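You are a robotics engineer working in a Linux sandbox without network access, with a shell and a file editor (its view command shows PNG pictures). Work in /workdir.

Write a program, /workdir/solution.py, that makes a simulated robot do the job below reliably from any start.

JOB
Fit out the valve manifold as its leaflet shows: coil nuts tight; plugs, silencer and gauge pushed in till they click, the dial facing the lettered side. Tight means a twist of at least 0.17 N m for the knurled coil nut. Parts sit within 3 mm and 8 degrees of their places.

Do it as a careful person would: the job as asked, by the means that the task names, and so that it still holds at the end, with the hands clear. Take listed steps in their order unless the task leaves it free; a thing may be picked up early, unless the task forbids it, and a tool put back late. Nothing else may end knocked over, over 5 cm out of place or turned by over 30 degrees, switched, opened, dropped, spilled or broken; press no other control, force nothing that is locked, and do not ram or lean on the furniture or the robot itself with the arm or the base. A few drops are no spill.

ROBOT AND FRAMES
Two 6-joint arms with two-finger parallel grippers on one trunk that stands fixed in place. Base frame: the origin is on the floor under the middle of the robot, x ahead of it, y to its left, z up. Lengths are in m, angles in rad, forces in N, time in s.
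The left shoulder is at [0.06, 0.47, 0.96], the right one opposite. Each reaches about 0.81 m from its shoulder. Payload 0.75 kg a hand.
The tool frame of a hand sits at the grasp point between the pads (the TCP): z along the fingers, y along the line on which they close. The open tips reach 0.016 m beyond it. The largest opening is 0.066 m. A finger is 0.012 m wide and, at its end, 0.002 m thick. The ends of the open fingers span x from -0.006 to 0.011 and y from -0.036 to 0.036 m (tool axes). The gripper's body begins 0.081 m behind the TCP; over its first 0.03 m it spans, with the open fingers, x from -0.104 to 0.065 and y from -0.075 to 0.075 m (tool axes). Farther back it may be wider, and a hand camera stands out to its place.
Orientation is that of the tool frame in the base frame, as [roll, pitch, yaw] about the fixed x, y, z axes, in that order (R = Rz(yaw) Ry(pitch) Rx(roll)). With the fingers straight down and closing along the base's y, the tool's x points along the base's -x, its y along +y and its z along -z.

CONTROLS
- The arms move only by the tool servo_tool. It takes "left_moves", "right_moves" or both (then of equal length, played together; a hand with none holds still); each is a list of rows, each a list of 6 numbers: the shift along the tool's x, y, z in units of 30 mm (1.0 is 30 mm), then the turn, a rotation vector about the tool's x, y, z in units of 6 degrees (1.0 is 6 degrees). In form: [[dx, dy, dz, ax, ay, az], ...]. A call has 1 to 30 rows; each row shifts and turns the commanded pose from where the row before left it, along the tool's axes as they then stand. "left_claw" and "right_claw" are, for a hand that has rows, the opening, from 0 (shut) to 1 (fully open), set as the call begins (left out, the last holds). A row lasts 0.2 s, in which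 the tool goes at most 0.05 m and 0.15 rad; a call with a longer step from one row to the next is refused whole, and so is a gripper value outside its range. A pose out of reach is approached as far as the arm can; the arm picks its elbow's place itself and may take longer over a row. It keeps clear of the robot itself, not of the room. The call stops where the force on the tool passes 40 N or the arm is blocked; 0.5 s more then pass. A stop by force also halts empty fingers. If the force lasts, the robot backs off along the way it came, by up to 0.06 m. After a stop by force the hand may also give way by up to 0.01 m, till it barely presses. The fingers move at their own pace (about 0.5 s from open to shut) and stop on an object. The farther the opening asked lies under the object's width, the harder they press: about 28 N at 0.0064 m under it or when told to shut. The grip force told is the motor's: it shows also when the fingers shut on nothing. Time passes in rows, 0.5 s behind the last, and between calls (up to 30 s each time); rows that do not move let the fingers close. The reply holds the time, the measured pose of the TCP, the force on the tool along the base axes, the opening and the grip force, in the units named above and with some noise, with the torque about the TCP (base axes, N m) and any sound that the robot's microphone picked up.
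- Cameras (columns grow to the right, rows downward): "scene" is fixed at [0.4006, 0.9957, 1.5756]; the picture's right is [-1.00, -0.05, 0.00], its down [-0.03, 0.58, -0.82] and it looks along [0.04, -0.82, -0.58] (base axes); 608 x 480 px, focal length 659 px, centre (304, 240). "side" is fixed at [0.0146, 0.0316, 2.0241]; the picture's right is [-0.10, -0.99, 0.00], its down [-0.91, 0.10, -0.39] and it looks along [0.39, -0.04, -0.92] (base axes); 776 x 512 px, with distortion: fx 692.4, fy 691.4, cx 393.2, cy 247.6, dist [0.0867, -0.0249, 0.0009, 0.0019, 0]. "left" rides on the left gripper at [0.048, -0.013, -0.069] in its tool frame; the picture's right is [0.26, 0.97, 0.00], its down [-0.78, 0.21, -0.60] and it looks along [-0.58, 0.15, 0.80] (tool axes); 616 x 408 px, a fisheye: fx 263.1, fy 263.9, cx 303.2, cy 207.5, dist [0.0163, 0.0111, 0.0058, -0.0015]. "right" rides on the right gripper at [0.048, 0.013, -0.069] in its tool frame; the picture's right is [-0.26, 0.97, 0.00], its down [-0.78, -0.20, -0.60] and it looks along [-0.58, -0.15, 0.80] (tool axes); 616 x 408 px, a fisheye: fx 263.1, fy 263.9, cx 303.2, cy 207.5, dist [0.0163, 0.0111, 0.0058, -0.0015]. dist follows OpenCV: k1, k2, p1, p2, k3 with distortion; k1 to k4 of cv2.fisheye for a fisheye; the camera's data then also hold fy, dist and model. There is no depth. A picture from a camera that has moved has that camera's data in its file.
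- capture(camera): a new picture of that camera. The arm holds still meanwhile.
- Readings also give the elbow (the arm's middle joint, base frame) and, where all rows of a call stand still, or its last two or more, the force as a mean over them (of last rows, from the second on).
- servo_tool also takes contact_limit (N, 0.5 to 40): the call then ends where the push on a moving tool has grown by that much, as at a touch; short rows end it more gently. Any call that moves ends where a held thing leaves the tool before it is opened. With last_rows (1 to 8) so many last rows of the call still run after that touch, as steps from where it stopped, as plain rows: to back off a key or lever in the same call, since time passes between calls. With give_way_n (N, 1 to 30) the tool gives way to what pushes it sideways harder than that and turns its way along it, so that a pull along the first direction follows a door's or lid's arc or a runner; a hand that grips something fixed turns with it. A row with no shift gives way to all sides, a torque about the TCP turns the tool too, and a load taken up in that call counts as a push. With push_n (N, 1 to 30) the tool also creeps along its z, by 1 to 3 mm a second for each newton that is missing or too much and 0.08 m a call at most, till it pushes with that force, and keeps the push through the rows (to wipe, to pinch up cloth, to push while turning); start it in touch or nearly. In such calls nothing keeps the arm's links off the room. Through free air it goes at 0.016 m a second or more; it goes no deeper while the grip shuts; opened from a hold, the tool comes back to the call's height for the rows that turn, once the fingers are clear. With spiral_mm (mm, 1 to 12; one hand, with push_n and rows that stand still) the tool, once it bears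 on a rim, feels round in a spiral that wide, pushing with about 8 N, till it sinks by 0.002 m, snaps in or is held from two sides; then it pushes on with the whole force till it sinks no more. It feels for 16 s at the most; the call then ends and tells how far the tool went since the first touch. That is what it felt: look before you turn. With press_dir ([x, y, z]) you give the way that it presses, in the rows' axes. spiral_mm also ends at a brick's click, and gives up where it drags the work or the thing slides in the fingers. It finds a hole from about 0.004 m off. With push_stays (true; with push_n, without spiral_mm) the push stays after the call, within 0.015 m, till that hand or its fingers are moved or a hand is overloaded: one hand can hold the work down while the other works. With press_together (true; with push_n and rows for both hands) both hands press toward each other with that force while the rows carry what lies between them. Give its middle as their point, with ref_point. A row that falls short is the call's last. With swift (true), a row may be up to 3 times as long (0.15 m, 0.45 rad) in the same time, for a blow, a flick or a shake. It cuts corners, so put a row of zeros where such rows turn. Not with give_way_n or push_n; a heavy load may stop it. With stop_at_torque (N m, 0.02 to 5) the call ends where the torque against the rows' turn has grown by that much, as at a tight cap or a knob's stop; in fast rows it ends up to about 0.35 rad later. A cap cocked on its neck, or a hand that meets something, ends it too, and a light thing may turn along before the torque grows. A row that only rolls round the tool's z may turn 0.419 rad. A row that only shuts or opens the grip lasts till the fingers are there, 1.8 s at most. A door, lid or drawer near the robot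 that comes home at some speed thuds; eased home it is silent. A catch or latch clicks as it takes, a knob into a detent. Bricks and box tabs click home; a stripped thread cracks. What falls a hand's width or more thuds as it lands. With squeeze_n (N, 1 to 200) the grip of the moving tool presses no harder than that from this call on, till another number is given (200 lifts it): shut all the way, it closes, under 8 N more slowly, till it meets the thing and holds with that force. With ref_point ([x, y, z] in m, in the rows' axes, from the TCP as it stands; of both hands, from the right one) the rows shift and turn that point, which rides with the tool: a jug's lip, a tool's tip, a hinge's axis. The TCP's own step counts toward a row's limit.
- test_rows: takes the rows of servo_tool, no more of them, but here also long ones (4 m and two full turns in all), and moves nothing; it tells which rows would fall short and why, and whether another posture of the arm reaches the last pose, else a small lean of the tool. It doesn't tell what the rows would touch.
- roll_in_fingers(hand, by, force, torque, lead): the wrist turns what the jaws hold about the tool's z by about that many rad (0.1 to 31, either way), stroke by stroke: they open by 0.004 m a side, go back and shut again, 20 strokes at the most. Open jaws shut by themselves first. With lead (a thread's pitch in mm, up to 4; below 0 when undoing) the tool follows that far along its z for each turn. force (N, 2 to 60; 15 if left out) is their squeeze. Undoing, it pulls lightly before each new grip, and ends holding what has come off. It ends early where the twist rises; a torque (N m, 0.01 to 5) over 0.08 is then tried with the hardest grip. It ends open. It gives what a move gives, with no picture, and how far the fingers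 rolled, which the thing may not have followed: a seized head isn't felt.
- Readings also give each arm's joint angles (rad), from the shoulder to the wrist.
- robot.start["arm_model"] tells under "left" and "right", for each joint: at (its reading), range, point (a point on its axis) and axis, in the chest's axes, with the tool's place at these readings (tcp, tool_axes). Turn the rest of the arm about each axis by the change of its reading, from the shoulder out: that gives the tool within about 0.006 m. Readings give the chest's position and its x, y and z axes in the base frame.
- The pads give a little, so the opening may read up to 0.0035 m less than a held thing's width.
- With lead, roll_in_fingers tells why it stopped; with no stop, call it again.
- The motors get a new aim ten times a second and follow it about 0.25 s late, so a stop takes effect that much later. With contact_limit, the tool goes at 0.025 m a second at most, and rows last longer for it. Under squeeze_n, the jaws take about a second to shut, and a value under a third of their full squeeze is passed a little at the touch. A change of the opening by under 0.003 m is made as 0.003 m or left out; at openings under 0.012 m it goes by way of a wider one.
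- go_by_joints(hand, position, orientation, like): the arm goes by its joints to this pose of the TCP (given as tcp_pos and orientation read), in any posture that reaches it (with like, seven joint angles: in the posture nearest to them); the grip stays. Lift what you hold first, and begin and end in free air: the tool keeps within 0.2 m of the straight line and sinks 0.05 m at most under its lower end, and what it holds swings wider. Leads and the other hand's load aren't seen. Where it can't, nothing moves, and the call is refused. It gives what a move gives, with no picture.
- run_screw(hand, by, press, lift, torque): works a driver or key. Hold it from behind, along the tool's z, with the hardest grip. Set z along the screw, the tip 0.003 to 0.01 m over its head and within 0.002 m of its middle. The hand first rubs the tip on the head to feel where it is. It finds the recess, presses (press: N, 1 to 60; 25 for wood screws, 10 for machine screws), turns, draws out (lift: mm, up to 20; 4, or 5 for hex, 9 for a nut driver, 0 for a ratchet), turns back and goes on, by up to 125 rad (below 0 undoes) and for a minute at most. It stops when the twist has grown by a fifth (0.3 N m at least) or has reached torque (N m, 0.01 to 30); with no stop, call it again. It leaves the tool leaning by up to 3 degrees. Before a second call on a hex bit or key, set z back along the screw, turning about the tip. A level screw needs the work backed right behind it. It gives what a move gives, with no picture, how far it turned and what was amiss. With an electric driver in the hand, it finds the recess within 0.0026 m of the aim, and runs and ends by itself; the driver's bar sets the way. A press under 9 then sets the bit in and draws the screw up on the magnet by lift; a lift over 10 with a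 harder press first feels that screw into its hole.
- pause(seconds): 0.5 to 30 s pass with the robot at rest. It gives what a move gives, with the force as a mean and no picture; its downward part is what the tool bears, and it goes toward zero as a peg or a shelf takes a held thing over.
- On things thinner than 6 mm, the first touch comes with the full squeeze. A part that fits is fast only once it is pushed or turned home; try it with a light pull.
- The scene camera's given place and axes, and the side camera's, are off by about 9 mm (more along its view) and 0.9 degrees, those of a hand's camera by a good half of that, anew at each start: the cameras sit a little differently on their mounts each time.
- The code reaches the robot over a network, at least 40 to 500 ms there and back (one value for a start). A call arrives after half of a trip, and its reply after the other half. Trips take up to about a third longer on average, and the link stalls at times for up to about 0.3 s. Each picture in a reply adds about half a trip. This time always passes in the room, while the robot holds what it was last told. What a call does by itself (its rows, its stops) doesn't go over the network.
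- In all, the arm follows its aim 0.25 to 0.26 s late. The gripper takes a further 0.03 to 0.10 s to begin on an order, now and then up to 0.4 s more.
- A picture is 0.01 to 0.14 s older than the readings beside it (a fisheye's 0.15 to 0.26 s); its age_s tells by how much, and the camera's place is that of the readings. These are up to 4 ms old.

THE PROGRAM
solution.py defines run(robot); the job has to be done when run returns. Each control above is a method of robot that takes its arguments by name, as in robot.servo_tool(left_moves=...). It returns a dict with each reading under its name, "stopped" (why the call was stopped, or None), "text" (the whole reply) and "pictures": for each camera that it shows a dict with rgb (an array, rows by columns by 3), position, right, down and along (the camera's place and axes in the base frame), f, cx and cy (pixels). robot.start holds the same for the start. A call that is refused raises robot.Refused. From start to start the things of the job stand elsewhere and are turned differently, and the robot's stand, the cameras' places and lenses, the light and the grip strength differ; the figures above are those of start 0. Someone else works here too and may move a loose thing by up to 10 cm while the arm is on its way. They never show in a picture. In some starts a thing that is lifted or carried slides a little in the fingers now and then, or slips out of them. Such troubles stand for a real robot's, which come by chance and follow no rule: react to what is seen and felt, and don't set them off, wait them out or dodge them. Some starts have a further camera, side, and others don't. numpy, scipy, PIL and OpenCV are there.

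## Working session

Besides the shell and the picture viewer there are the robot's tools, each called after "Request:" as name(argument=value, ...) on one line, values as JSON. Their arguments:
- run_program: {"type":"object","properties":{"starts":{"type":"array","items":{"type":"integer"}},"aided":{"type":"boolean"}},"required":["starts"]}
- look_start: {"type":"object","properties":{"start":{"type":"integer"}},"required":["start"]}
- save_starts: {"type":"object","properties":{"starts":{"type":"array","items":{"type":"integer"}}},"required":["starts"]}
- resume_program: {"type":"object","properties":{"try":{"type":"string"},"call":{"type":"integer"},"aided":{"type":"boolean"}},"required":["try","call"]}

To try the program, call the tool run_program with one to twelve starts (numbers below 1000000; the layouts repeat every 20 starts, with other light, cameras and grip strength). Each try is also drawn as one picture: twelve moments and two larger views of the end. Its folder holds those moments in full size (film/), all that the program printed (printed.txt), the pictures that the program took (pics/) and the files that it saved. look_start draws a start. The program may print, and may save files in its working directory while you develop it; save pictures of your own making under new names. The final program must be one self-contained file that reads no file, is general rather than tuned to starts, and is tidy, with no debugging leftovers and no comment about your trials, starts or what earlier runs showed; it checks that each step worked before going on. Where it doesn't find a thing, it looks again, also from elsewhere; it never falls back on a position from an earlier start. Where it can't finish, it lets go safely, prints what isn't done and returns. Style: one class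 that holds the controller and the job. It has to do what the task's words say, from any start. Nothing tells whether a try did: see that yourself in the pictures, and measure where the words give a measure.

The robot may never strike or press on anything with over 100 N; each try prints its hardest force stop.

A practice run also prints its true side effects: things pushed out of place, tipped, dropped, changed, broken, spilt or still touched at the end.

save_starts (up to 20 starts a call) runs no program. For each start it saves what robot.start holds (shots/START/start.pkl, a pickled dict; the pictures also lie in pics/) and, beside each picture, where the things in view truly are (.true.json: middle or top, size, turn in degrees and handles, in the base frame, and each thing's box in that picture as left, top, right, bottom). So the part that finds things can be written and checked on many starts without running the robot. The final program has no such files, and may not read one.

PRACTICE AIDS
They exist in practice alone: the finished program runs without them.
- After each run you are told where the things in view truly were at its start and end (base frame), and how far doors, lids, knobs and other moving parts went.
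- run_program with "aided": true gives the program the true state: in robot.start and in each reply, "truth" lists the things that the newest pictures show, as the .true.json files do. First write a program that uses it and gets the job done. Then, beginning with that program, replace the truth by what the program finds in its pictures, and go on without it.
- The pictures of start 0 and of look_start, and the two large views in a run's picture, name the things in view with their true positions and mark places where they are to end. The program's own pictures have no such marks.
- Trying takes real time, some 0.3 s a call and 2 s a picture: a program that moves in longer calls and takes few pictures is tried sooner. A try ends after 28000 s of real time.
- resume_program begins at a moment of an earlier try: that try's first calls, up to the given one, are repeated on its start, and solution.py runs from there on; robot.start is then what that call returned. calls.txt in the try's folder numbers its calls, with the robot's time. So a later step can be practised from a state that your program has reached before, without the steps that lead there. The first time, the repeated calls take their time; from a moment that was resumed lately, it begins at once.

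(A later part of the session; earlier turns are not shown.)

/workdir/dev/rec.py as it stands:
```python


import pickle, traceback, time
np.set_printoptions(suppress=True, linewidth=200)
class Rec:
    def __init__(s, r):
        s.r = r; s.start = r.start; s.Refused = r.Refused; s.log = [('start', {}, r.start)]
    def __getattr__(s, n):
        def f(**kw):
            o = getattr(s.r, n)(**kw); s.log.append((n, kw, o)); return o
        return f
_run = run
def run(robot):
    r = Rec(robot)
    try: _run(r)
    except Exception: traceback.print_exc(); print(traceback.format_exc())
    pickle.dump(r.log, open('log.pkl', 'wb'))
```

```bash
cd /workdir/dev; ls -la; cat mk.sh; cat geo.py
```

```text
total 268
drwxr-xr-x 2 agent agent  4096 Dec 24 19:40 .
drwxr-xr-x 7 agent agent  4096 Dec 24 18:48 ..
-rw-r--r-- 1 agent agent   695 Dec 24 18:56 a2.py
-rw-r--r-- 1 agent agent   276 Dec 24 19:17 a3.py
-rw-r--r-- 1 agent agent  1234 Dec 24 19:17 a4.py
-rw-r--r-- 1 agent agent  1016 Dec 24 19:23 a5.py
-rw-r--r-- 1 agent agent   568 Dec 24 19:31 a6.py
-rw-r--r-- 1 agent agent   571 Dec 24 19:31 a7.py
-rw-r--r-- 1 agent agent   881 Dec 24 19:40 a8.py
-rw-r--r-- 1 agent agent 56775 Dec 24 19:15 armerr.pkl
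-rw-r--r-- 1 agent agent  1567 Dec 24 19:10 armerr.py
-rw-r--r-- 1 agent agent  1176 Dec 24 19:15 armerr2.py
-rw-r--r-- 1 agent agent  2696 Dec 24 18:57 ba0.py
-rw-r--r-- 1 agent agent 25826 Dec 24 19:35 core.py
-rw-r--r-- 1 agent agent 11221 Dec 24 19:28 ctl.py
-rw-r--r-- 1 agent agent  1475 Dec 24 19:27 dbg.py
-rw-r--r-- 1 agent agent  5002 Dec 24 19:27 det.py
-rw-r--r-- 1 agent agent  3128 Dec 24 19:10 devtools.py
-rw-r--r-- 1 agent agent  1554 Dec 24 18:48 e1.py
-rw-r--r-- 1 agent agent  1309 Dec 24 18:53 e2.py
-rw-r--r-- 1 agent agent  1663 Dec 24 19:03 e3.py
-rw-r--r-- 1 agent agent   922 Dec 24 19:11 e4.py
-rw-r--r-- 1 agent agent  3765 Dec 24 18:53 explib.py
-rw-r--r-- 1 agent agent  1814 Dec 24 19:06 fing0.py
-rw-r--r-- 1 agent agent  3981 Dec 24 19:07 fing1.py
-rw-r--r-- 1 agent agent  1725 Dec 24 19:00 fitm.py
-rw-r--r-- 1 agent agent  3592 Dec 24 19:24 fitp.py
-rw-r--r-- 1 agent agent  2267 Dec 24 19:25 fitp_left.pkl
-rw-r--r-- 1 agent agent  3335 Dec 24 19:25 fitp_right.pkl
-rw-r--r-- 1 agent agent 10945 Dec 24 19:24 geo.py
-rw-r--r-- 1 agent agent  2021 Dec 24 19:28 kin.py
-rw-r--r-- 1 agent agent  2224 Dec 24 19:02 m0.pkl
-rw-r--r-- 1 agent agent   139 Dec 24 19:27 mk.sh
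-rw-r--r-- 1 agent agent   779 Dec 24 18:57 mont.py
-rw-r--r-- 1 agent agent   533 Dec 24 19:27 rec.py
-rw-r--r-- 1 agent agent  7858 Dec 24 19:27 vis.py
-rw-r--r-- 1 agent agent  2566 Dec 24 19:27 x1.py
-rw-r--r-- 1 agent agent  1917 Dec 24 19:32 x2.py
-rw-r--r-- 1 agent agent  1597 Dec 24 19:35 x3.py
-rw-r--r-- 1 agent agent  1245 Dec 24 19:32 xh.py
-rw-r--r-- 1 agent agent    51 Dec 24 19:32 xt.py
-rw-r--r-- 1 agent agent  1022 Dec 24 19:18 zoom.py
cd /workdir/dev; cat geo.py vis.py det.py kin.py > core.py
if [ -n "$1" ]; then cat core.py ctl.py dbg.py "$@" rec.py > ../solution.py; fi
"""Fit out a valve manifold: coils, coil nuts, blanking plugs, silencer and gauge."""
from itertools import permutations
from types import SimpleNamespace as Record

import cv2
import numpy as np
from scipy.ndimage import map_coordinates
from scipy.spatial.transform import Rotation

MM = 0.001
DEG = np.pi / 180
UP = np.array([0.0, 0.0, 1.0])


# ---------------------------------------------------------------- rigid motions

def turn(vector):
    return cv2.Rodrigues(np.asarray(vector, float))[0]


def turn_of(matrix):
    return Rotation.from_matrix(matrix).as_rotvec()


def frame(position=(0, 0, 0), axes=None):
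    pose = np.eye(4)
    pose[:3, 3] = position
    if axes is not None:
        pose[:3, :3] = axes
    return pose


def inverse(pose):
    return frame(-pose[:3, :3].T @ pose[:3, 3], pose[:3, :3].T)


def apply(pose, points):
    return np.asarray(points, float) @ pose[:3, :3].T + pose[:3, 3]


def nudge(step):
    """The pose that a small shift and turn (six numbers) stand for."""
    return frame(step[:3], turn(step[3:]))


def step_of(pose):
    return np.r_[pose[:3, 3], turn_of(pose[:3, :3])]


def unit(vectors):
    return vectors / np.maximum(np.linalg.norm(vectors, axis=-1, keepdims=True), 1e-12)


def wrap(angle, period=2 * np.pi):
    return (angle + period / 2) % period - period / 2


def heading(pose):
    return np.arctan2(pose[1, 0], pose[0, 0])


def upright(position, yaw):
    return frame(position, turn([0, 0, yaw]))


# ---------------------------------------------------------------- pictures

def make_view(picture):
    """A picture with its lens, its reported place and its colour channels."""
    rgb = np.asarray(picture["rgb"], np.float32)
    red, green, blue = cv2.split(cv2.GaussianBlur(rgb, (0, 0), 0.7))
    grey = (red + green + blue) / 3
    channels = np.stack([grey, -grey, blue - red, red - green, (red + green) / 2 - blue, grey])
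    axes = np.array([picture["right"], picture["down"], picture["along"]], float).T
    view = Record(
        rgb=rgb, grey=grey, channels=channels, size=np.array(grey.shape[::-1]),
        focal=np.array([picture["f"], picture.get("fy", picture["f"])]),
        centre=np.array([picture["cx"], picture["cy"]]), model=picture.get("model"),
        dist=np.asarray(picture.get("dist", np.zeros(5)), float),
        pose=frame(picture["position"], Rotation.from_matrix(axes).as_matrix()))
    view.contrast = 0.05 * cv2.GaussianBlur(grey, (0, 0), 2.5) + 2.0
    return view


def project(view, points):
    """Pixels of points that are given in the camera's frame."""
    x, y, z = np.moveaxis(np.asarray(points, float), -1, 0)
    k = view.dist
    if view.model == "fisheye":
        radius = np.maximum(np.hypot(x, y), 1e-12)
        angle = np.arctan2(radius, z)
        a2 = angle ** 2
        scale = angle * (1 + a2 * (k[0] + a2 * (k[1] + a2 * (k[2] + a2 * k[3])))) / radius
        u, v = x * scale, y * scale
    else:
        x, y = x / np.maximum(z, 1e-3), y / np.maximum(z, 1e-3)
        r2 = np.minimum(x * x + y * y, 1.5)
        scale = 1 + r2 * (k[0] + r2 * (k[1] + r2 * k[4]))
        u = x * scale + 2 * k[2] * x * y + k[3] * (r2 + 2 * x * x)
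        v = y * scale + k[2] * (r2 + 2 * y * y) + 2 * k[3] * x * y
    return np.stack([u, v], -1) * view.focal + view.centre


def rays(view, pixels):
    """Unit rays, in the camera's frame, through pixels."""
    aim = (np.asarray(pixels, float) - view.centre) / view.focal
    flat = aim.copy()
    for _ in range(8):
        if view.model == "fisheye":
            angle = np.maximum(np.linalg.norm(flat, axis=-1, keepdims=True), 1e-9)
            ray = np.concatenate([flat * np.sin(angle) / angle, np.cos(angle)], -1)
        else:
            ray = np.concatenate([flat, np.ones_like(flat[..., :1])], -1)
        flat += aim - (project(view, ray) - view.centre) / view.focal
    return unit(ray)


def in_picture(view, pixels, margin=4):
    inside = np.all((pixels > margin) & (pixels < view.size - 1 - margin), axis=-1)
    if view.model == "fisheye":
        inside &= np.linalg.norm(pixels - view.centre, axis=-1) < 1.1 * view.focal[0] - margin
    return inside


# ---------------------------------------------------------------- shapes

LIGHT, DARK, BLUE, RED, BRASS, ANY, UNSEEN = range(7)


def solid(foot, head, tint, round_sides=False, creases=ANY, spacing=2.0):
    """A convex solid between two outlines (mm), with points along its edges."""
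    foot, head = np.asarray(foot, float) * MM, np.asarray(head, float) * MM
    middle = (foot.mean(0) + head.mean(0)) / 2
    following = np.roll(np.arange(len(foot)), -1)
    normals = unit(np.vstack([np.cross(foot[following] - foot + head[following] - head, head - foot),
                              [np.cross(cap[1] - cap[0], cap[2] - cap[1]) for cap in (foot, head)]]))
    anchors = np.vstack([foot, foot[:1], head[:1]])
    normals *= np.sign(np.sum(normals * (anchors - middle), 1))[:, None]
    rows = []
    for i, j in enumerate(following):
        for a, b, other, smooth in ((foot[i], foot[j], -2, False), (head[i], head[j], -1, False),
                                    (foot[j], head[j], j, round_sides)):
            count = int(np.linalg.norm(b - a) / (spacing * MM) + 0.47)
            if other < 0 and round_sides:
                count = max(count, 1)
            for share in (np.arange(count) + 0.5) / max(count, 1):
                rows.append(np.r_[a + share * (b - a), unit(b - a), normals[i], normals[other],
                                  tint, UNSEEN if smooth else creases])
    planes = np.c_[normals, np.sum(normals * anchors, 1)]
    return Record(edges=np.array(rows).reshape(-1, 14), planes=planes, middle=middle, tint=tint,
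                  radius=np.linalg.norm(np.vstack([foot, head]) - middle, axis=1).max())


def box(x, y, z, tint, **options):
    corners = [(x[0], y[0]), (x[1], y[0]), (x[1], y[1]), (x[0], y[1])]
    return solid([c + (z[0],) for c in corners], [c + (z[1],) for c in corners], tint, **options)


def drum(x, y, z, radius, tint, sides=32, lying=False, **options):
    """A cylinder or cone along z; lying, it runs along x, and x is then its height."""
    angles = (np.arange(sides) + 0.5) * 2 * np.pi / sides
    rims = [np.c_[x + r * np.cos(angles), y + r * np.sin(angles), np.full(sides, level)]
            for r, level in zip(np.broadcast_to(radius, 2), z)]
    return solid(*[rim[:, ::-1] if lying else rim for rim in rims], tint, round_sides=sides > 8, **options)


def disc(x, y, z, radius, tint, **options):
    return drum(x, y, (z, z + 0.02), radius, tint, creases=UNSEEN, **options)


def moved(shape, pose):
    """The solids of a shape, carried into another frame."""
    axes, result = pose[:3, :3], []
    for part in shape:
        edges = part.edges.copy()
        edges[:, :12] = (edges[:, :12].reshape(-1, 3) @ axes.T).reshape(-1, 12)
        edges[:, :3] += pose[:3, 3]
        normals = part.planes[:, :3] @ axes.T
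        result.append(Record(edges=edges, planes=np.c_[normals, part.planes[:, 3] + normals @ pose[:3, 3]],
                             middle=apply(pose, part.middle), radius=part.radius, tint=part.tint))
    return result


def hidden(shape, eye, points, margin=-0.05 * MM):
    """Which points the solids, grown by a margin, hide from the eye."""
    result = np.zeros(len(points), bool)
    sight = points - eye
    direction = unit(sight)
    for part in shape:
        offset = part.middle - eye
        near = np.flatnonzero(~result & (offset @ offset - (direction @ offset) ** 2
                                         < (part.radius + 2 * abs(margin)) ** 2))
        rate = sight[near] @ part.planes[:, :3].T
        share = (part.planes[:, 3] + margin - part.planes[:, :3] @ eye) / np.where(rate == 0, 1e-12, rate)
        enter = np.where(rate < 0, share, 0).max(1, initial=0)
        leave = np.where(rate >= 0, share, 1).min(1, initial=1)
        result[near[enter < leave]] = True
    return result


def outline(view, shape, pose, covers=()):
    """The edge points of a shape (pose in the camera's frame) that the camera should see."""
    eye = inverse(pose)[:3, 3]
    edges = np.vstack([part.edges for part in shape])
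    first = np.sum(edges[:, 6:9] * (eye - edges[:, :3]), 1) > 0
    second = np.sum(edges[:, 9:12] * (eye - edges[:, :3]), 1) > 0
    tints = np.where(first & second, edges[:, 13], edges[:, 12]).astype(int)
    keep = np.flatnonzero((first | second) & (tints != UNSEEN))
    keep = keep[in_picture(view, project(view, apply(pose, edges[keep, :3])))]
    keep = keep[~hidden(shape, eye, edges[keep, :3])]
    keep = keep[~hidden(covers, np.zeros(3), apply(pose, edges[keep, :3]), 1.0 * MM)]
    edges, tints = edges[keep], tints[keep]
    points = edges[:, :3]
    pixels = project(view, apply(pose, points))
    along = unit(project(view, apply(pose, points + 0.1 * MM * edges[:, 3:6])) - pixels)
    outward = project(view, apply(pose, points + 0.1 * MM * (edges[:, 6:9] + edges[:, 9:12]))) - pixels
    normals = along[:, ::-1] * [1, -1]
    normals *= np.where(np.sum(normals * outward, 1) < 0, -1, 1)[:, None]
    distinct = np.ones(len(points), bool)
    for tint in (RED, BRASS):
        own = np.flatnonzero(tints == tint)
        if len(own):
            beyond = eye + 2 * rays(view, pixels[own] + 1.5 * normals[own]) @ pose[:3, :3]
            distinct[own] = ~hidden([part for part in shape if part.tint == tint], eye, beyond)
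    return Record(points=points[distinct], pixels=pixels[distinct], normals=normals[distinct], tints=tints[distinct])


def edge_strength(view, seen, offsets):
    """How well the picture shows each expected edge, at offsets along its normal."""
    spots = seen.pixels[:, None] + seen.normals[:, None] * np.r_[offsets - 0.75, offsets + 0.75][:, None]
    layers = np.broadcast_to(seen.tints[:, None], spots.shape[:2])
    values = map_coordinates(view.channels, [layers, spots[..., 1], spots[..., 0]], order=1, mode="nearest")
    drop = values[:, :len(offsets)] - values[:, len(offsets):]
    drop = np.where(layers[:, :1] == ANY, np.abs(drop), drop)
    return drop / map_coordinates(view.contrast, seen.pixels.T[::-1], order=1, mode="nearest")[:, None]


def match_edges(view, seen, reach):
    """For each expected edge point: how far off the picture's edge lies, and how clear it is."""
    offsets = np.arange(-reach - 0.5, reach + 0.51, 0.5)
    strength = edge_strength(view, seen, offsets)
    inner = strength[:, 1:-1]
    peaks = (inner >= strength[:, :-2]) & (inner > strength[:, 2:]) & (inner > 0.7)
    merit = np.where(peaks, np.sqrt(np.abs(inner)) * np.exp(-0.5 * (offsets[1:-1] / reach) ** 2), 0)
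    best = merit.argmax(1) + 1
    index = np.arange(len(best))
    before, top, after = (strength[index, best + k] for k in (-1, 0, 1))
    fine = 0.25 * (before - after) / np.minimum(before - 2 * top + after, -1e-6)
    return offsets[best] + np.clip(fine, -0.25, 0.25), np.where(merit.max(1) > 0, np.clip(top / 3, 0, 1), 0)
```

```bash
cd /workdir/dev; cat vis.py; cat det.py
```

```text
# ---------------------------------------------------------------- fitting shapes to pictures

def pixel_rates(view, seen, pose):
    """How far each edge point moves along its normal for each small move of the shape."""
    points = apply(pose, seen.points)
    rates = np.stack([np.sum((project(view, points + 1e-5 * axis) - seen.pixels) * seen.normals, 1)
                      for axis in pose[:3, :3].T], 1) / 1e-5
    return np.c_[rates, np.cross(seen.points, rates)]


def refine(view, shape, pose, guess, covariance, covers=(), reaches=(4, 3, 2, 1.5)):
    """Pull a shape's pose onto the picture's edges; the guess holds it by its covariance."""
    prior = np.linalg.inv(covariance)
    evidence, support, count = np.zeros((6, 6)), 0.0, 0
    for reach in reaches:
        seen = outline(view, shape, pose, covers)
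        count = len(seen.points)
        if count < 12:
            return Record(pose=guess, covariance=covariance, evidence=0 * evidence, support=0.0, count=count)
        offsets, clarity = match_edges(view, seen, reach)
        rates = pixel_rates(view, seen, pose)
        drift, step = step_of(inverse(guess) @ pose), np.zeros(6)
        for width in (reach, reach / 2, max(reach / 4, 0.5)):
            weights = clarity / (1 + ((offsets - rates @ step) / width) ** 2) ** 2
            evidence = rates.T @ (rates * weights[:, None])
            step = np.linalg.solve(evidence + prior, rates.T @ (weights * offsets) - prior @ drift)
        support = float(np.mean(np.minimum(2 * clarity, 1) * (np.abs(offsets - rates @ step) < 0.9)))
        pose = pose @ nudge(step)
    return Record(pose=pose, covariance=np.linalg.inv(evidence + prior), evidence=evidence,
                  support=support, count=count)


def slopes(view):
    if not hasattr(view, "slopes"):
        smooth = [cv2.GaussianBlur(channel, (0, 0), 1.2) for channel in view.channels]
        view.slopes = np.stack([np.stack(np.gradient(s)[::-1], -1) / view.contrast[..., None] for s in smooth])
    return view.slopes


def slide(view, shape, pose, radius, covers=(), keep=1):
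    """The best few poses that a shift across the picture, by up to radius pixels, gives."""
    seen = outline(view, shape, pose, covers)
    if len(seen.points) < 12:
        return []
    some = slice(None, None, len(seen.points) // 300 + 1)
    steps = np.arange(-(radius // 2), radius // 2 + 1) * 2
    shifts = np.stack(np.meshgrid(steps, steps), -1)
    spots = np.clip(np.rint(seen.pixels[some] + shifts[:, :, None]).astype(int), 0, view.size - 1)
    drop = -np.sum(slopes(view)[seen.tints[some], spots[..., 1], spots[..., 0]] * seen.normals[some], -1)
    scores = np.clip(np.where(seen.tints[some] == ANY, 0.5 * np.abs(drop), drop), -0.3, 1).mean(-1).astype(np.float32)
    peaks = np.argwhere(scores >= cv2.dilate(scores, np.ones((5, 5), np.uint8)))
    peaks = sorted(peaks, key=lambda peak: -scores[tuple(peak)])[:keep]
    middle = apply(pose, seen.points.mean(0))
    aim = project(view, middle)
    return [(scores[tuple(peak)],
             frame(rays(view, aim + shifts[tuple(peak)]) * np.linalg.norm(middle) - middle) @ pose) for peak in peaks]


def locate(view, shape, guess, covariance, covers=(), radius=12, variants=None, tries=2):
    """Search round a guess (or variants of it) and refine the likeliest matches."""
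    found = [match for pose in variants or [guess] for match in slide(view, shape, pose, radius, covers, tries)]
    found = [pose for _, pose in sorted(found, key=lambda match: -match[0])[:tries]] or [guess]
    fits = [refine(view, shape, pose, guess, covariance, covers) for pose in found]
    return max(fits, key=lambda fit: fit.support)


def spread(shift, angle):
    return np.diag(np.r_[np.broadcast_to(shift, 3) * MM, np.broadcast_to(angle, 3) * DEG] ** 2)


# ---------------------------------------------------------------- the kit, in mm

PORTS = {"P": (-30, 66, 3), "A": (-30, 18, 4), "B": (-30, -24, 4), "R": (-30, -66, 5)}
STEMS = [(22, 56), (22, 0), (22, -56)]
BLOCK_TOP, PORT_TOP, STEM_TOP = 40, 51.3, 85


def manifold_shape():
    shape = [box((-54, 54), (-108, 108), (0, 7.8), DARK, creases=UNSEEN, spacing=3),
             box((-47.7, 47.5), (-87.8, 87.8), (7.8, BLOCK_TOP), ANY, spacing=3)]
    for x, y, bore in PORTS.values():
        shape += [drum(x, y, (BLOCK_TOP, 49.5), bore + 4.3, ANY, sides=20, creases=UNSEEN),
                  drum(x, y, (49.5, PORT_TOP), bore + 5.2, BLUE, creases=UNSEEN),
                  disc(x, y, PORT_TOP, bore + 0.2, ANY, sides=16)]
    for x, y in STEMS:
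        shape += [drum(x, y, (BLOCK_TOP, 73.8), 6.4, ANY, creases=UNSEEN),
                  drum(x, y, (73.8, 76), (6.4, 3), UNSEEN, sides=12, creases=UNSEEN),
                  drum(x, y, (76, STEM_TOP), 3, ANY, sides=12, creases=UNSEEN)]
        shape += [box((x - 13.7, x + 13.7), (y + side * 16, y + side * 20), (BLOCK_TOP, 44), DARK, creases=UNSEEN)
                  for side in (-1, 1)]
    return shape


def finger_shape(opening):
    """Both fingers in the tool's frame: the wedges that show sharp edges, and the bulk behind."""
    shape = []
    for side in (1, -1):
        def section(x, y, z):
            return [(a, side * (opening / MM / 2 + b), z)
                    for a, b in ((x[0], y[0]), (x[1], y[0]), (x[1], y[1]), (x[0], y[1]))]
        root = section((-22.6, 19), (5.75, 26.7), -40)
        wedge = solid(section((-2.1, 7.8), (0.05, 1.7), 16.6), root, DARK, creases=UNSEEN)
        wedge.edges = wedge.edges[wedge.edges[:, 2] > -34 * MM]
        shape += [wedge, solid(section((-22.6, 23), (5.75, 30), -40), section((-30, 32), (7, 40), -90),
                               UNSEEN, creases=UNSEEN)]
    return shape


def coil_shape():
    return [box((-15.75, 15.75), (-14.75, 14.75), (0, 36.05), DARK, creases=UNSEEN),
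            box((15.75, 29.3), (-11.45, 11.45), (6.2, 30.1), BRASS, creases=UNSEEN),
            box((-15.8, -15.75), (-10.2, 10.2), (12.5, 25), LIGHT, creases=UNSEEN),
            disc(0, 0, 36.05, 6.83, DARK, sides=20)]


def turned_shape(tint, *tiers):
    """A round part, from tiers of (heights, radii)."""
    return [drum(0, 0, heights, radii, tint, creases=UNSEEN, spacing=1.5) for heights, radii in tiers]


def nut_shape():
    return (turned_shape(BRASS, ((0, 2.9), 8), ((2.9, 12.3), 12), ((12.3, 13.3), (12, 11.3)))
            + [disc(0, 0, 13.3, 4.3, DARK, sides=20)])


def plug_shape():
    return turned_shape(RED, ((0.15, 3.15), 7.8), ((3.15, 17.6), 6.4), ((17.6, 19.9), 7.86))


def silencer_shape():
    return turned_shape(BRASS, ((0, 5.8), 9.28), ((5.8, 28.65), 8.37), ((28.65, 35.6), (8.37, 5.97)))


def gauge_shape():
    return [box((-5.7, 5.7), (-5.7, 5.7), (0.1, 11), BRASS, creases=UNSEEN),
            drum(29.5, 0, (-11.1, 10.4), 19.87, DARK, sides=48, lying=True, creases=UNSEEN),
            drum(29.5, 0, (-11.15, -11.1), 18.2, LIGHT, sides=48, lying=True, creases=UNSEEN)]


def part_kind(name, shape, tint, round_body, **sizes):
    """Sizes: its height and half width, how high its foot waits above the mat, how far its pin
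    stands out below the foot, and how high the fingertips take it and how wide it is there."""
    return Record(name=name, shape=shape, tint=tint, round=round_body, **{k: v * MM for k, v in sizes.items()})


COIL = part_kind("coil", coil_shape(), DARK, False, height=36, radius=16, waits=0, pin=0, tips=16, width=30)
NUT = part_kind("coil nut", nut_shape(), BRASS, True, height=13.3, radius=12, waits=0, pin=0, tips=4, width=24)
PLUG = part_kind("plug", plug_shape(), RED, True, height=20, radius=7, waits=19.7, pin=11, tips=4.5, width=13)
SILENCER = part_kind("silencer", silencer_shape(), BRASS, True, height=35.6, radius=8.5, waits=19.7, pin=11,
                     tips=8, width=17)
GAUGE = part_kind("gauge", gauge_shape(), DARK, False, height=49.4, radius=17, waits=19.7, pin=11, tips=22, width=40)


# ---------------------------------------------------------------- finding things in a whole picture

def blue_spots(view):
    """The middles of the blue patches in a picture, largest first."""
    red, green, blue = cv2.split(cv2.GaussianBlur(view.rgb, (0, 0), 1.0))
    mask = (blue - red > 0.33 * blue + 6) & (blue > 1.05 * green)
    _, _, stats, _ = cv2.connectedComponentsWithStats(mask.astype(np.uint8))
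    stats = sorted((s for s in stats[1:] if s[4] >= 8), key=lambda s: -s[4])[:14]
    return np.array([s[:2] + (s[2:4] - 1) / 2 for s in stats]).reshape(-1, 2)


def find_manifold(view, camera, shape, covers=()):
    """The manifold's pose in the camera's frame, from its row of blue rings; None if it isn't there."""
    spots = blue_spots(view)
    if len(spots) < 3:
        return None
    rings = np.array([(x, y, PORT_TOP) for x, y, _ in PORTS.values()]) * MM
    sights = rays(view, spots) @ camera[:3, :3].T
    below = np.flatnonzero(sights[:, 2] < -0.15)
    guesses = []
    for i, j in permutations(below, 2):
        first, last = sights[i] / -sights[i, 2], sights[j] / -sights[j, 2]
        for a, b in ((0, 3), (0, 2), (1, 3)):
            height = (rings[a, 1] - rings[b, 1]) / np.linalg.norm(first - last)
            pose = upright((0, 0, 0), np.arctan2(*(first - last)[1::-1]) - np.pi / 2)
            pose[:3, 3] = camera[:3, 3] + height * first - apply(pose, rings[a])
            pose = inverse(camera) @ pose
            expected = project(view, apply(pose, rings))
            misses = np.linalg.norm(expected[:, None] - spots, axis=2).min(1) / np.linalg.norm(spots[i] - spots[j])
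            if np.sum(misses < 0.06) >= 3 and 0.04 < height < 1.6:
                guesses.append((np.minimum(misses, 0.06).sum(), pose))
    best = None
    for _, pose in sorted(guesses, key=lambda guess: guess[0])[:4]:
        pivot = frame(rings.mean(0))
        leans = [pose @ pivot @ frame(axes=turn([0, a * DEG, 0])) @ inverse(pivot) for a in (-6, -3, 0, 3, 6)]
        fit = locate(view, shape, pose, spread(15, 5), covers, radius=6, variants=leans)
        fit = refine(view, shape, fit.pose, pose, spread(15, 5), covers)
        if best is None or fit.support > best.support:
            best = fit
        if best.support > 0.75:
            break
    return best if best is not None and best.support > 0.55 else None


def tint_mask(view, tint):
    """How much each pixel looks like the tint, from 0 to 1."""
    red, green, blue = cv2.split(cv2.GaussianBlur(view.rgb, (0, 0), 1.0) + 4)
    if tint == RED:
        share = (1 - np.maximum(green, blue) / red - 0.25) / 0.2
    elif tint == BRASS:
        share = np.minimum((1 - blue / green - 0.1) / 0.15, (red / green - 0.88) / 0.1)
        share = np.minimum(share, (green / red - 0.5) / 0.1)
    else:
        surround = cv2.medianBlur(np.clip(view.grey, 0, 255).astype(np.uint8), 151) + 4.0
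        share = (0.7 - (view.grey + 4) / surround) / 0.2
    return np.clip(share, 0, 1)


def likely_spots(view, kind, level, covers, count=8):
    """Where, with its foot at that level, patches of the part's colour and size would put it."""
    pixels = np.stack(np.meshgrid(np.arange(0, view.size[0], 2), np.arange(0, view.size[1], 2)), -1)
    sights = rays(view, pixels)
    middle = level + max(kind.height - kind.radius, kind.height / 2)
    reach = (view.pose[2, 3] - middle) / np.maximum(-sights @ view.pose[2, :3], 1e-3)
    radius = view.focal[0] * kind.radius / np.maximum(reach, 0.03)
    mask = tint_mask(view, kind.tint)

    def ring(share):
        spots = [(pixels + share * radius[..., None] * [np.cos(a), np.sin(a)]).astype(np.float32)
                 for a in np.arange(12) * np.pi / 6]
        return np.mean([cv2.remap(mask, spot, None, cv2.INTER_LINEAR) for spot in spots], 0)

    scores = cv2.GaussianBlur((ring(0.5) + 2 * ring(0.85)) / 3 - 0.7 * ring(1.7), (0, 0), 1.5)
    scores[(reach > 2.0) | (radius < 4) | ~in_picture(view, pixels)] = 0
    rows, columns = np.nonzero((scores >= cv2.dilate(scores, np.ones((9, 9), np.uint8))) & (scores > 0.15))
    order = np.argsort(-scores[rows, columns])
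    points = (sights * reach[..., None])[rows, columns][order]
    points = points[~hidden(covers, np.zeros(3), points, 1.0 * MM)]
    return [np.r_[point[:2], level] for point in apply(view.pose, points)]


def fit_part(view, kind, guess, covariance, covers, yaws=(0,), radius=12):
    """Fit a part near a guess, both in the room's frame, trying it at those turns."""
    variants = [inverse(view.pose) @ guess @ upright((0, 0, 0), yaw) for yaw in yaws]
    found = [match for pose in variants for match in slide(view, kind.shape, pose, radius, covers)]
    fits = [refine(view, kind.shape, pose, pose, covariance, covers)
            for _, pose in sorted(found, key=lambda match: -match[0])[:3]]
    if not fits:
        return Record(pose=guess, support=0.0, count=0)
    best = max(fits, key=lambda fit: fit.support * min(fit.count, 60))
    best.pose = view.pose @ best.pose
    return best
```

```bash
cd /workdir/dev; cat kin.py; cat ctl.py; cat dbg.py rec.py xh.py xt.py
```

```text
# ---------------------------------------------------------------- the arms

JOINTS = [0, 1, 3, 4, 5, 6]  # the third listed joint never turns
DOWN = np.diag([-1.0, 1.0, -1.0])
TIP = 16.6 * MM  # from the TCP to the fingertips
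STRAIGHT_ELBOW = 0.21


def forward(arm, joints):
    """The tool's pose at these joint angles, and its motion for each joint."""
    pose, points, axes = np.eye(4), [], []
    for point, axis, angle in zip(arm.points, arm.axes, joints - arm.zero):
        points.append(apply(pose, point))
        axes.append(pose[:3, :3] @ axis)
        rotation = turn(axis * angle)
        pose = pose @ frame(point - rotation @ point, rotation)
    pose = pose @ arm.tool
    return pose, np.hstack([np.cross(axes, pose[:3, 3] - points), axes]).T


def solve(arm, goal, joints):
    """Joint angles near the given ones that reach the goal; None if there are none."""
    joints = np.array(joints, float)
    for _ in range(40):
        pose, rates = forward(arm, joints)
        miss = np.r_[goal[:3, 3] - pose[:3, 3], turn_of(goal[:3, :3] @ pose[:3, :3].T)]
        if np.abs(miss).max() < 1e-6:
            return joints
        step = np.linalg.solve(rates.T @ rates + 1e-6 * np.eye(6), rates.T @ miss)
        joints += step / max(1, np.abs(step[:5]).max() / 0.4)
        joints[2] = max(joints[2], STRAIGHT_ELBOW)
    return None


def bearing(arm, point):
    """The direction from the shoulder to a point, seen from above."""
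    return np.arctan2(point[1] - arm.points[0, 1], point[0] - arm.points[0, 0])


def play(arm, joints):
    """How far the command runs ahead of each joint when that turns backward and forward."""
    reach = np.linalg.norm((forward(arm, joints)[0][:3, 3] - arm.points[0])[:2])
    return MM * np.array([[-2.5, -63 * reach, -6, -4.5, -6, -4.5], [2.5, 15 * reach, 9, 2.5, 1, 4.5]])


def hand_axes(yaw, lean=0.0):
    """Fingers down with the camera looking along yaw, then leant so that they point that way."""
    return turn([0, 0, yaw]) @ turn([0, -lean, 0]) @ DOWN


class Trouble(Exception):
    """A step did not go as it should."""


class ManifoldFitter:
    """Drives the two arms by what their cameras see, and fits out the manifold."""

    def __init__(self, robot):
        self.robot = robot
        self.arms = [self.make_arm(name, index) for index, name in enumerate(("left", "right"))]
        self.body = manifold_shape()
        self.fitted = []
        # What is estimated: six joint offsets for each arm, then the manifold's x, y, z and yaw.
        self.state = np.zeros(16)
        self.doubt = np.diag(np.r_[np.tile([0.015, 0.015, 0.02, 0.05, 0.05, 0.07], 2), 0.1, 0.1, 0.1, 0.5] ** 2)

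    # ------------------------------------------------------------ readings

    def make_arm(self, name, index):
        start = self.robot.start
        model, chest = start["arm_model"][name], frame(start["chest position"], np.array(start["chest axes"]).T)
        arm = Record(
            name=name, offsets=slice(6 * index, 6 * index + 6), zero=np.array(model["at"])[JOINTS],
            limits=np.array(model["range"])[JOINTS].T, points=apply(chest, model["point"])[JOINTS],
            axes=unit(np.array(model["axis"])[JOINTS] @ chest[:3, :3].T),
            tool=chest @ frame(model["tcp"], Rotation.from_matrix(np.array(model["tool_axes"]).T).as_matrix()),
            slack=np.zeros(6), held=None)
        self.read(arm, start)
        arm.parked = forward(arm, arm.joints)[0]
        # The tool's pose in the frame of its camera.
        arm.mount = inverse(make_view(start["pictures"][name]).pose) @ arm.parked
        arm.mount_doubt = spread((4, 4, 6), 0.4)
        return arm

    def read(self, arm, reply):
        axes = Rotation.from_euler("xyz", reply[arm.name + "_orientation"]).as_matrix()
        joints = np.array(reply[arm.name + "_joint angles"])[JOINTS]
        exact = solve(arm, frame(reply[arm.name + "_tcp_pos"], axes), joints)
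        arm.joints = joints if exact is None else exact
        arm.opening = reply[arm.name + "_gripper_width"]
        arm.force = np.array(reply[arm.name + "_wrist_force"])

    def pose(self, arm):
        """Where the tool truly is, as far as the joint offsets are known."""
        return forward(arm, arm.joints + self.state[arm.offsets])[0]

    def manifold(self):
        return upright(self.state[12:15], self.state[15])

    # ------------------------------------------------------------ motion

    def order(self, arm, control, **arguments):
        """Make one call that may move the arm, and keep track of where its command now lies."""
        before, aim = arm.joints, arguments.pop("aim", arm.joints + arm.slack)
        reply = getattr(self.robot, control)(**arguments)
        self.read(arm, reply)
        low, high = play(arm, arm.joints)
        arm.slack = np.clip(aim - arm.joints, low, high)
        self.note_call(arm, control, arguments, aim, reply)
        return reply

    def joints_for(self, arm, goal, margin=0.06):
        """The joint readings that put the tool at the goal; None if it is out of easy reach."""
        swing = bearing(arm, goal[:3, 3]) - bearing(arm, arm.tool[:3, 3])
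        seed = np.array([arm.zero[0] + arm.axes[0, 2] * swing, 0.6, 1.1, 0, 1.3, 0])
        seed[5] = turn_of(forward(arm, seed)[0][:3, :3].T @ goal[:3, :3])[2]
        joints = solve(arm, goal, seed)
        if joints is None:
            return None
        joints -= self.state[arm.offsets]
        joints[5] = wrap(joints[5])
        inside = np.all((joints > arm.limits[0] + margin) & (joints < arm.limits[1] - margin))
        return joints if inside and joints[2] > STRAIGHT_ELBOW + margin else None

    def path(self, arm, goals, stride):
        """Joint readings along straight lines through the goals."""
        offsets, path = self.state[arm.offsets], [arm.joints]
        for goal in goals:
            first, last = path[-1], self.joints_for(arm, goal, margin=0.02)
            if last is None:
                raise Trouble("a place is out of the %s arm's reach" % arm.name)
            origin = forward(arm, first + offsets)[0][:3, 3]
            count = int(max(np.linalg.norm(goal[:3, 3] - origin) / stride, np.abs(last - first).max() / 0.12)) + 1
            for share in np.arange(1, count + 1) / count:
                seed = first + share * (last - first) + offsets
                between = frame(origin + share * (goal[:3, 3] - origin), forward(arm, seed)[0][:3, :3])
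                joints = solve(arm, between, seed)
                path.append((seed if joints is None else joints) - offsets)
        return path[1:]

    def move(self, arm, *goals, stride=0.025, rest=0, **options):
        """Go through the goals, with each joint's command led by its play. Returns the last reply."""
        joints, slack = arm.joints, arm.slack
        commanded, rows, aims = forward(arm, joints + slack)[0], [], []
        for following in self.path(arm, goals, stride):
            low, high = play(arm, following)
            change = following - joints
            slack = np.where(change > 1e-3, high, np.where(change < -1e-3, low, np.clip(slack, low, high)))
            joints = np.where(np.abs(change) > 1e-3, following, joints)
            aim = following + slack
            aim[2] = max(aim[2], STRAIGHT_ELBOW)
            step = step_of(inverse(commanded) @ forward(arm, aim)[0])
            count = int(max(np.linalg.norm(step[:3]) / 0.045, np.linalg.norm(step[3:]) / 0.14)) + 1
            for share in np.arange(1, count + 1) / count:
                part = inverse(nudge(step * (share - 1 / count))) @ nudge(step * share)
                rows.append((step_of(part) / np.repeat([30 * MM, 6 * DEG], 3)).tolist())
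                aims.append(aim)
            commanded = commanded @ nudge(step)
        rows += [[0.0] * 6] * rest
        aims += [aims[-1]] * rest
        for first in range(0, len(rows), 30):
            reply = self.order(arm, "servo_tool", aim=aims[first:first + 30][-1],
                               **{arm.name + "_moves": rows[first:first + 30]}, **options)
            if reply["stopped"]:
                break
        return reply

    def go(self, arm, *goals, **options):
        """A move through free air."""
        reply = self.move(arm, *goals, **options)
        if reply["stopped"]:
            raise Trouble("the %s arm was stopped: %s" % (arm.name, reply["stopped"]))

    def settle(self, arm, goal, tolerance=0.5 * MM, tries=4):
        """Go to the goal, and again until the readings agree with it."""
        for _ in range(tries):
            miss = step_of(inverse(goal) @ self.pose(arm))
            self.note("settle", miss[:3] / MM, miss[3:] / DEG)
            if max(np.linalg.norm(miss[:2]), abs(miss[2]) / 3, 0.04 * np.linalg.norm(miss[3:])) < tolerance:
                return
            self.go(arm, goal, rest=1)

    def grip(self, arm, opening, rows=4, **options):
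        claw = float(np.clip(opening / 0.066, 0, 1))
        return self.order(arm, "servo_tool", **{arm.name + "_moves": [[0.0] * 6] * rows, arm.name + "_claw": claw},
                          **options)

    def travel(self, arm, goal, height):
        """Rise to that height above the mat, cross over and come down to the goal."""
        level, here = self.state[14] + height, self.pose(arm)
        corners = [frame(np.r_[pose[:2, 3], level], pose[:3, :3]) for pose in (here, goal) if pose[2, 3] < level]
        self.go(arm, *corners, goal, rest=1)

    # ------------------------------------------------------------ seeing

    def look(self, arm):
        """A picture from the hand, with the camera's true pose and what the hand hides."""
        view = make_view(self.robot.capture(camera=arm.name)["pictures"][arm.name])
        self.place_view(arm, view)
        return view

    def place_view(self, arm, view):
        view.pose = self.pose(arm) @ inverse(arm.mount)
        view.covers = moved(finger_shape(arm.opening), arm.mount)

    def learn_mount(self, arm, view):
        """Find where the camera sits on the hand, from the outline of the fingers."""
        variants = [frame((0, 0, depth * MM)) @ arm.mount for depth in range(-16, 17, 4)]
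        fit = locate(view, finger_shape(arm.opening), arm.mount, arm.mount_doubt, radius=30, variants=variants, tries=3)
        self.note("mount", fit.support, step_of(inverse(arm.mount) @ fit.pose) * 1000)
        if fit.support > 0.6:
            arm.mount, arm.mount_doubt = fit.pose, fit.covariance + spread(0.3, 0.02)
            self.place_view(arm, view)
        return fit.support > 0.6

    def things(self, arm, view):
        """The solids, in the camera's frame, of the held part and the fitted ones."""
        solids = [] if arm.held is None else moved(arm.held.kind.shape, arm.mount @ arm.held.pose)
        for kind, seat in self.fitted:
            solids += moved(kind.shape, inverse(view.pose) @ self.manifold() @ seat)
        return solids

    def see_manifold(self, arm, view):
        """The manifold's pose as this picture shows it, or None. It also improves the estimates."""
        covers = view.covers + self.things(arm, view)
        guess = inverse(view.pose) @ self.manifold()
        fit = locate(view, self.body, guess, spread(8, 2), covers, radius=16)
        fit = refine(view, self.body, fit.pose, guess, spread(8, 2), covers, reaches=(3, 2))
        if fit.support < 0.65:
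            found = find_manifold(view, view.pose, self.body, view.covers)
            if found is not None:
                found = refine(view, self.body, found.pose, found.pose, spread(8, 2), covers)
                fit = max(fit, found, key=lambda f: f.support)
        self.note_fit("manifold", view, self.body, fit.pose, covers, fit)
        if fit.support < 0.55 or fit.count < 100:
            return None
        self.absorb(arm, arm.mount, fit)
        self.place_view(arm, view)
        return view.pose @ fit.pose

    def absorb(self, arm, mount, fit):
        """A Kalman step on the joint offsets and the manifold's place, from one sight of it."""
        sight, prior = inverse(mount) @ fit.pose, self.state.copy()

        def miss(state):
            tool = forward(arm, arm.joints + state[arm.offsets])[0]
            return step_of(inverse(upright(state[12:15], state[15])) @ tool @ sight)

        lever = np.stack([step_of(inverse(sight) @ nudge(1e-6 * e) @ sight) for e in np.eye(6)], 1) / 1e-6
        noise = 4 * fit.covariance + lever @ spread(1.0, 0.25) @ lever.T
        loose = np.diag(np.r_[np.zeros(12), 0.05, 0.05, 0, 0.3] ** 2)
        for doubt in (self.doubt, self.doubt + loose):
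            state = prior
            for _ in range(3):
                rates = np.stack([miss(state + 1e-6 * e) - miss(state) for e in np.eye(16)], 1) / 1e-6
                surprise = rates @ (state - prior) - miss(state)
                weight = np.linalg.inv(rates @ doubt @ rates.T + noise)
                gain = doubt @ rates.T @ weight
                state = prior + gain @ surprise
            self.note("absorb", surprise @ weight @ surprise, state[arm.offsets] * 1000, state[12:] * 1000)
            if surprise @ weight @ surprise < 25:
                self.state, self.doubt = state, doubt - gain @ rates @ doubt
                return

    # DEBUG
    def note(self, *a):
        print(*[np.round(x, 2) if isinstance(x, (np.ndarray, float)) else x for x in a])

    def note_call(self, arm, control, arguments, aim, reply):
        self.calls = getattr(self, 'calls', 0) + 1
        extra = {k: v for k, v in arguments.items() if not k.endswith('_moves')}
        self.note(' [%.1f]' % reply['time'], arm.name[0], control[:5], len(arguments.get(arm.name + '_moves', [])), extra or '', 'p', np.round(self.pose(arm)[:3, 3] * 1000, 1),
                  'sl', np.round((aim - arm.joints) * 1000).astype(int), 'F', np.round(arm.force).astype(int), 'w %.1f' % (arm.opening * 1000), reply['stopped'] or '',
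                  *[l for l in reply['text'].split('\n') if l.split(':')[0] not in reply and l.strip()])

    def note_fit(self, name, view, shape, pose, covers, fit):
        self.nfit = getattr(self, 'nfit', 0) + 1
        W = view.pose @ pose
        self.note('fit%03d' % self.nfit, name, 'sup', fit.support, fit.count, W[:3, 3] * 1000, turn_of(W[:3, :3]) / DEG)
        s = outline(view, shape, pose, covers)
        im = cv2.resize(np.clip(view.rgb[..., ::-1] * 1.3, 0, 255).astype(np.uint8), None, fx=2, fy=2, interpolation=cv2.INTER_CUBIC)
        for p in s.pixels:
            cv2.circle(im, (int((2 * p[0] + .5) * 16), int((2 * p[1] + .5) * 16)), 14, (0, 255, 0), -1, cv2.LINE_AA, 4)
        cv2.imwrite('fit%03d.jpg' % self.nfit, cv2.rotate(im, cv2.ROTATE_180) if view.model == 'fisheye' else im)


import pickle, traceback, time
np.set_printoptions(suppress=True, linewidth=200)
class Rec:
    def __init__(s, r):
        s.r = r; s.start = r.start; s.Refused = r.Refused; s.log = [('start', {}, r.start)]
    def __getattr__(s, n):
        def f(**kw):
            o = getattr(s.r, n)(**kw); s.log.append((n, kw, o)); return o
        return f
_run = run
def run(robot):
    r = Rec(robot)
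    try: _run(r)
    except Exception: traceback.print_exc(); print(traceback.format_exc())
    pickle.dump(r.log, open('log.pkl', 'wb'))

    def survey(self, arm):
        side = 1 if arm.name == "left" else -1
        centre = self.state[12:15].copy()
        toward = np.arctan2(*(centre - arm.points[0])[1::-1])
        for back, lateral, height, yaw, lean in ((0.13, 0, 0.2, 0, 10), (0.15, 0.06, 0.15, -35, 5), (0.06, -0.05, 0.17, 30, 25), (0.07, 0, 0.15, 0, 25)):
            p = centre + turn([0, 0, toward]) @ [-back, lateral * side, height]
            self.go(arm, frame(p, hand_axes(toward + side * yaw * DEG, lean * DEG)), rest=1)
            view = self.look(arm)
            self.learn_mount(arm, view)
            self.see_manifold(arm, view)

    def park(self, arm):
        side = 1 if arm.name == "left" else -1
        self.travel(arm, frame([0.36, side * 0.40, 1.0], DOWN), 0.16)

    def work(self):
        left, right = self.arms
        for name in ("scene", "side"):
            if name in self.robot.start["pictures"]:
                view = make_view(self.robot.start["pictures"][name])
                fit = find_manifold(view, view.pose, self.body)
                if fit is not None:
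                    W = view.pose @ fit.pose
                    self.state[12:] = np.r_[W[:3, 3], heading(W)]
                    break
        self.note(self.state)


def run(robot):
    ManifoldFitter(robot).work()
```

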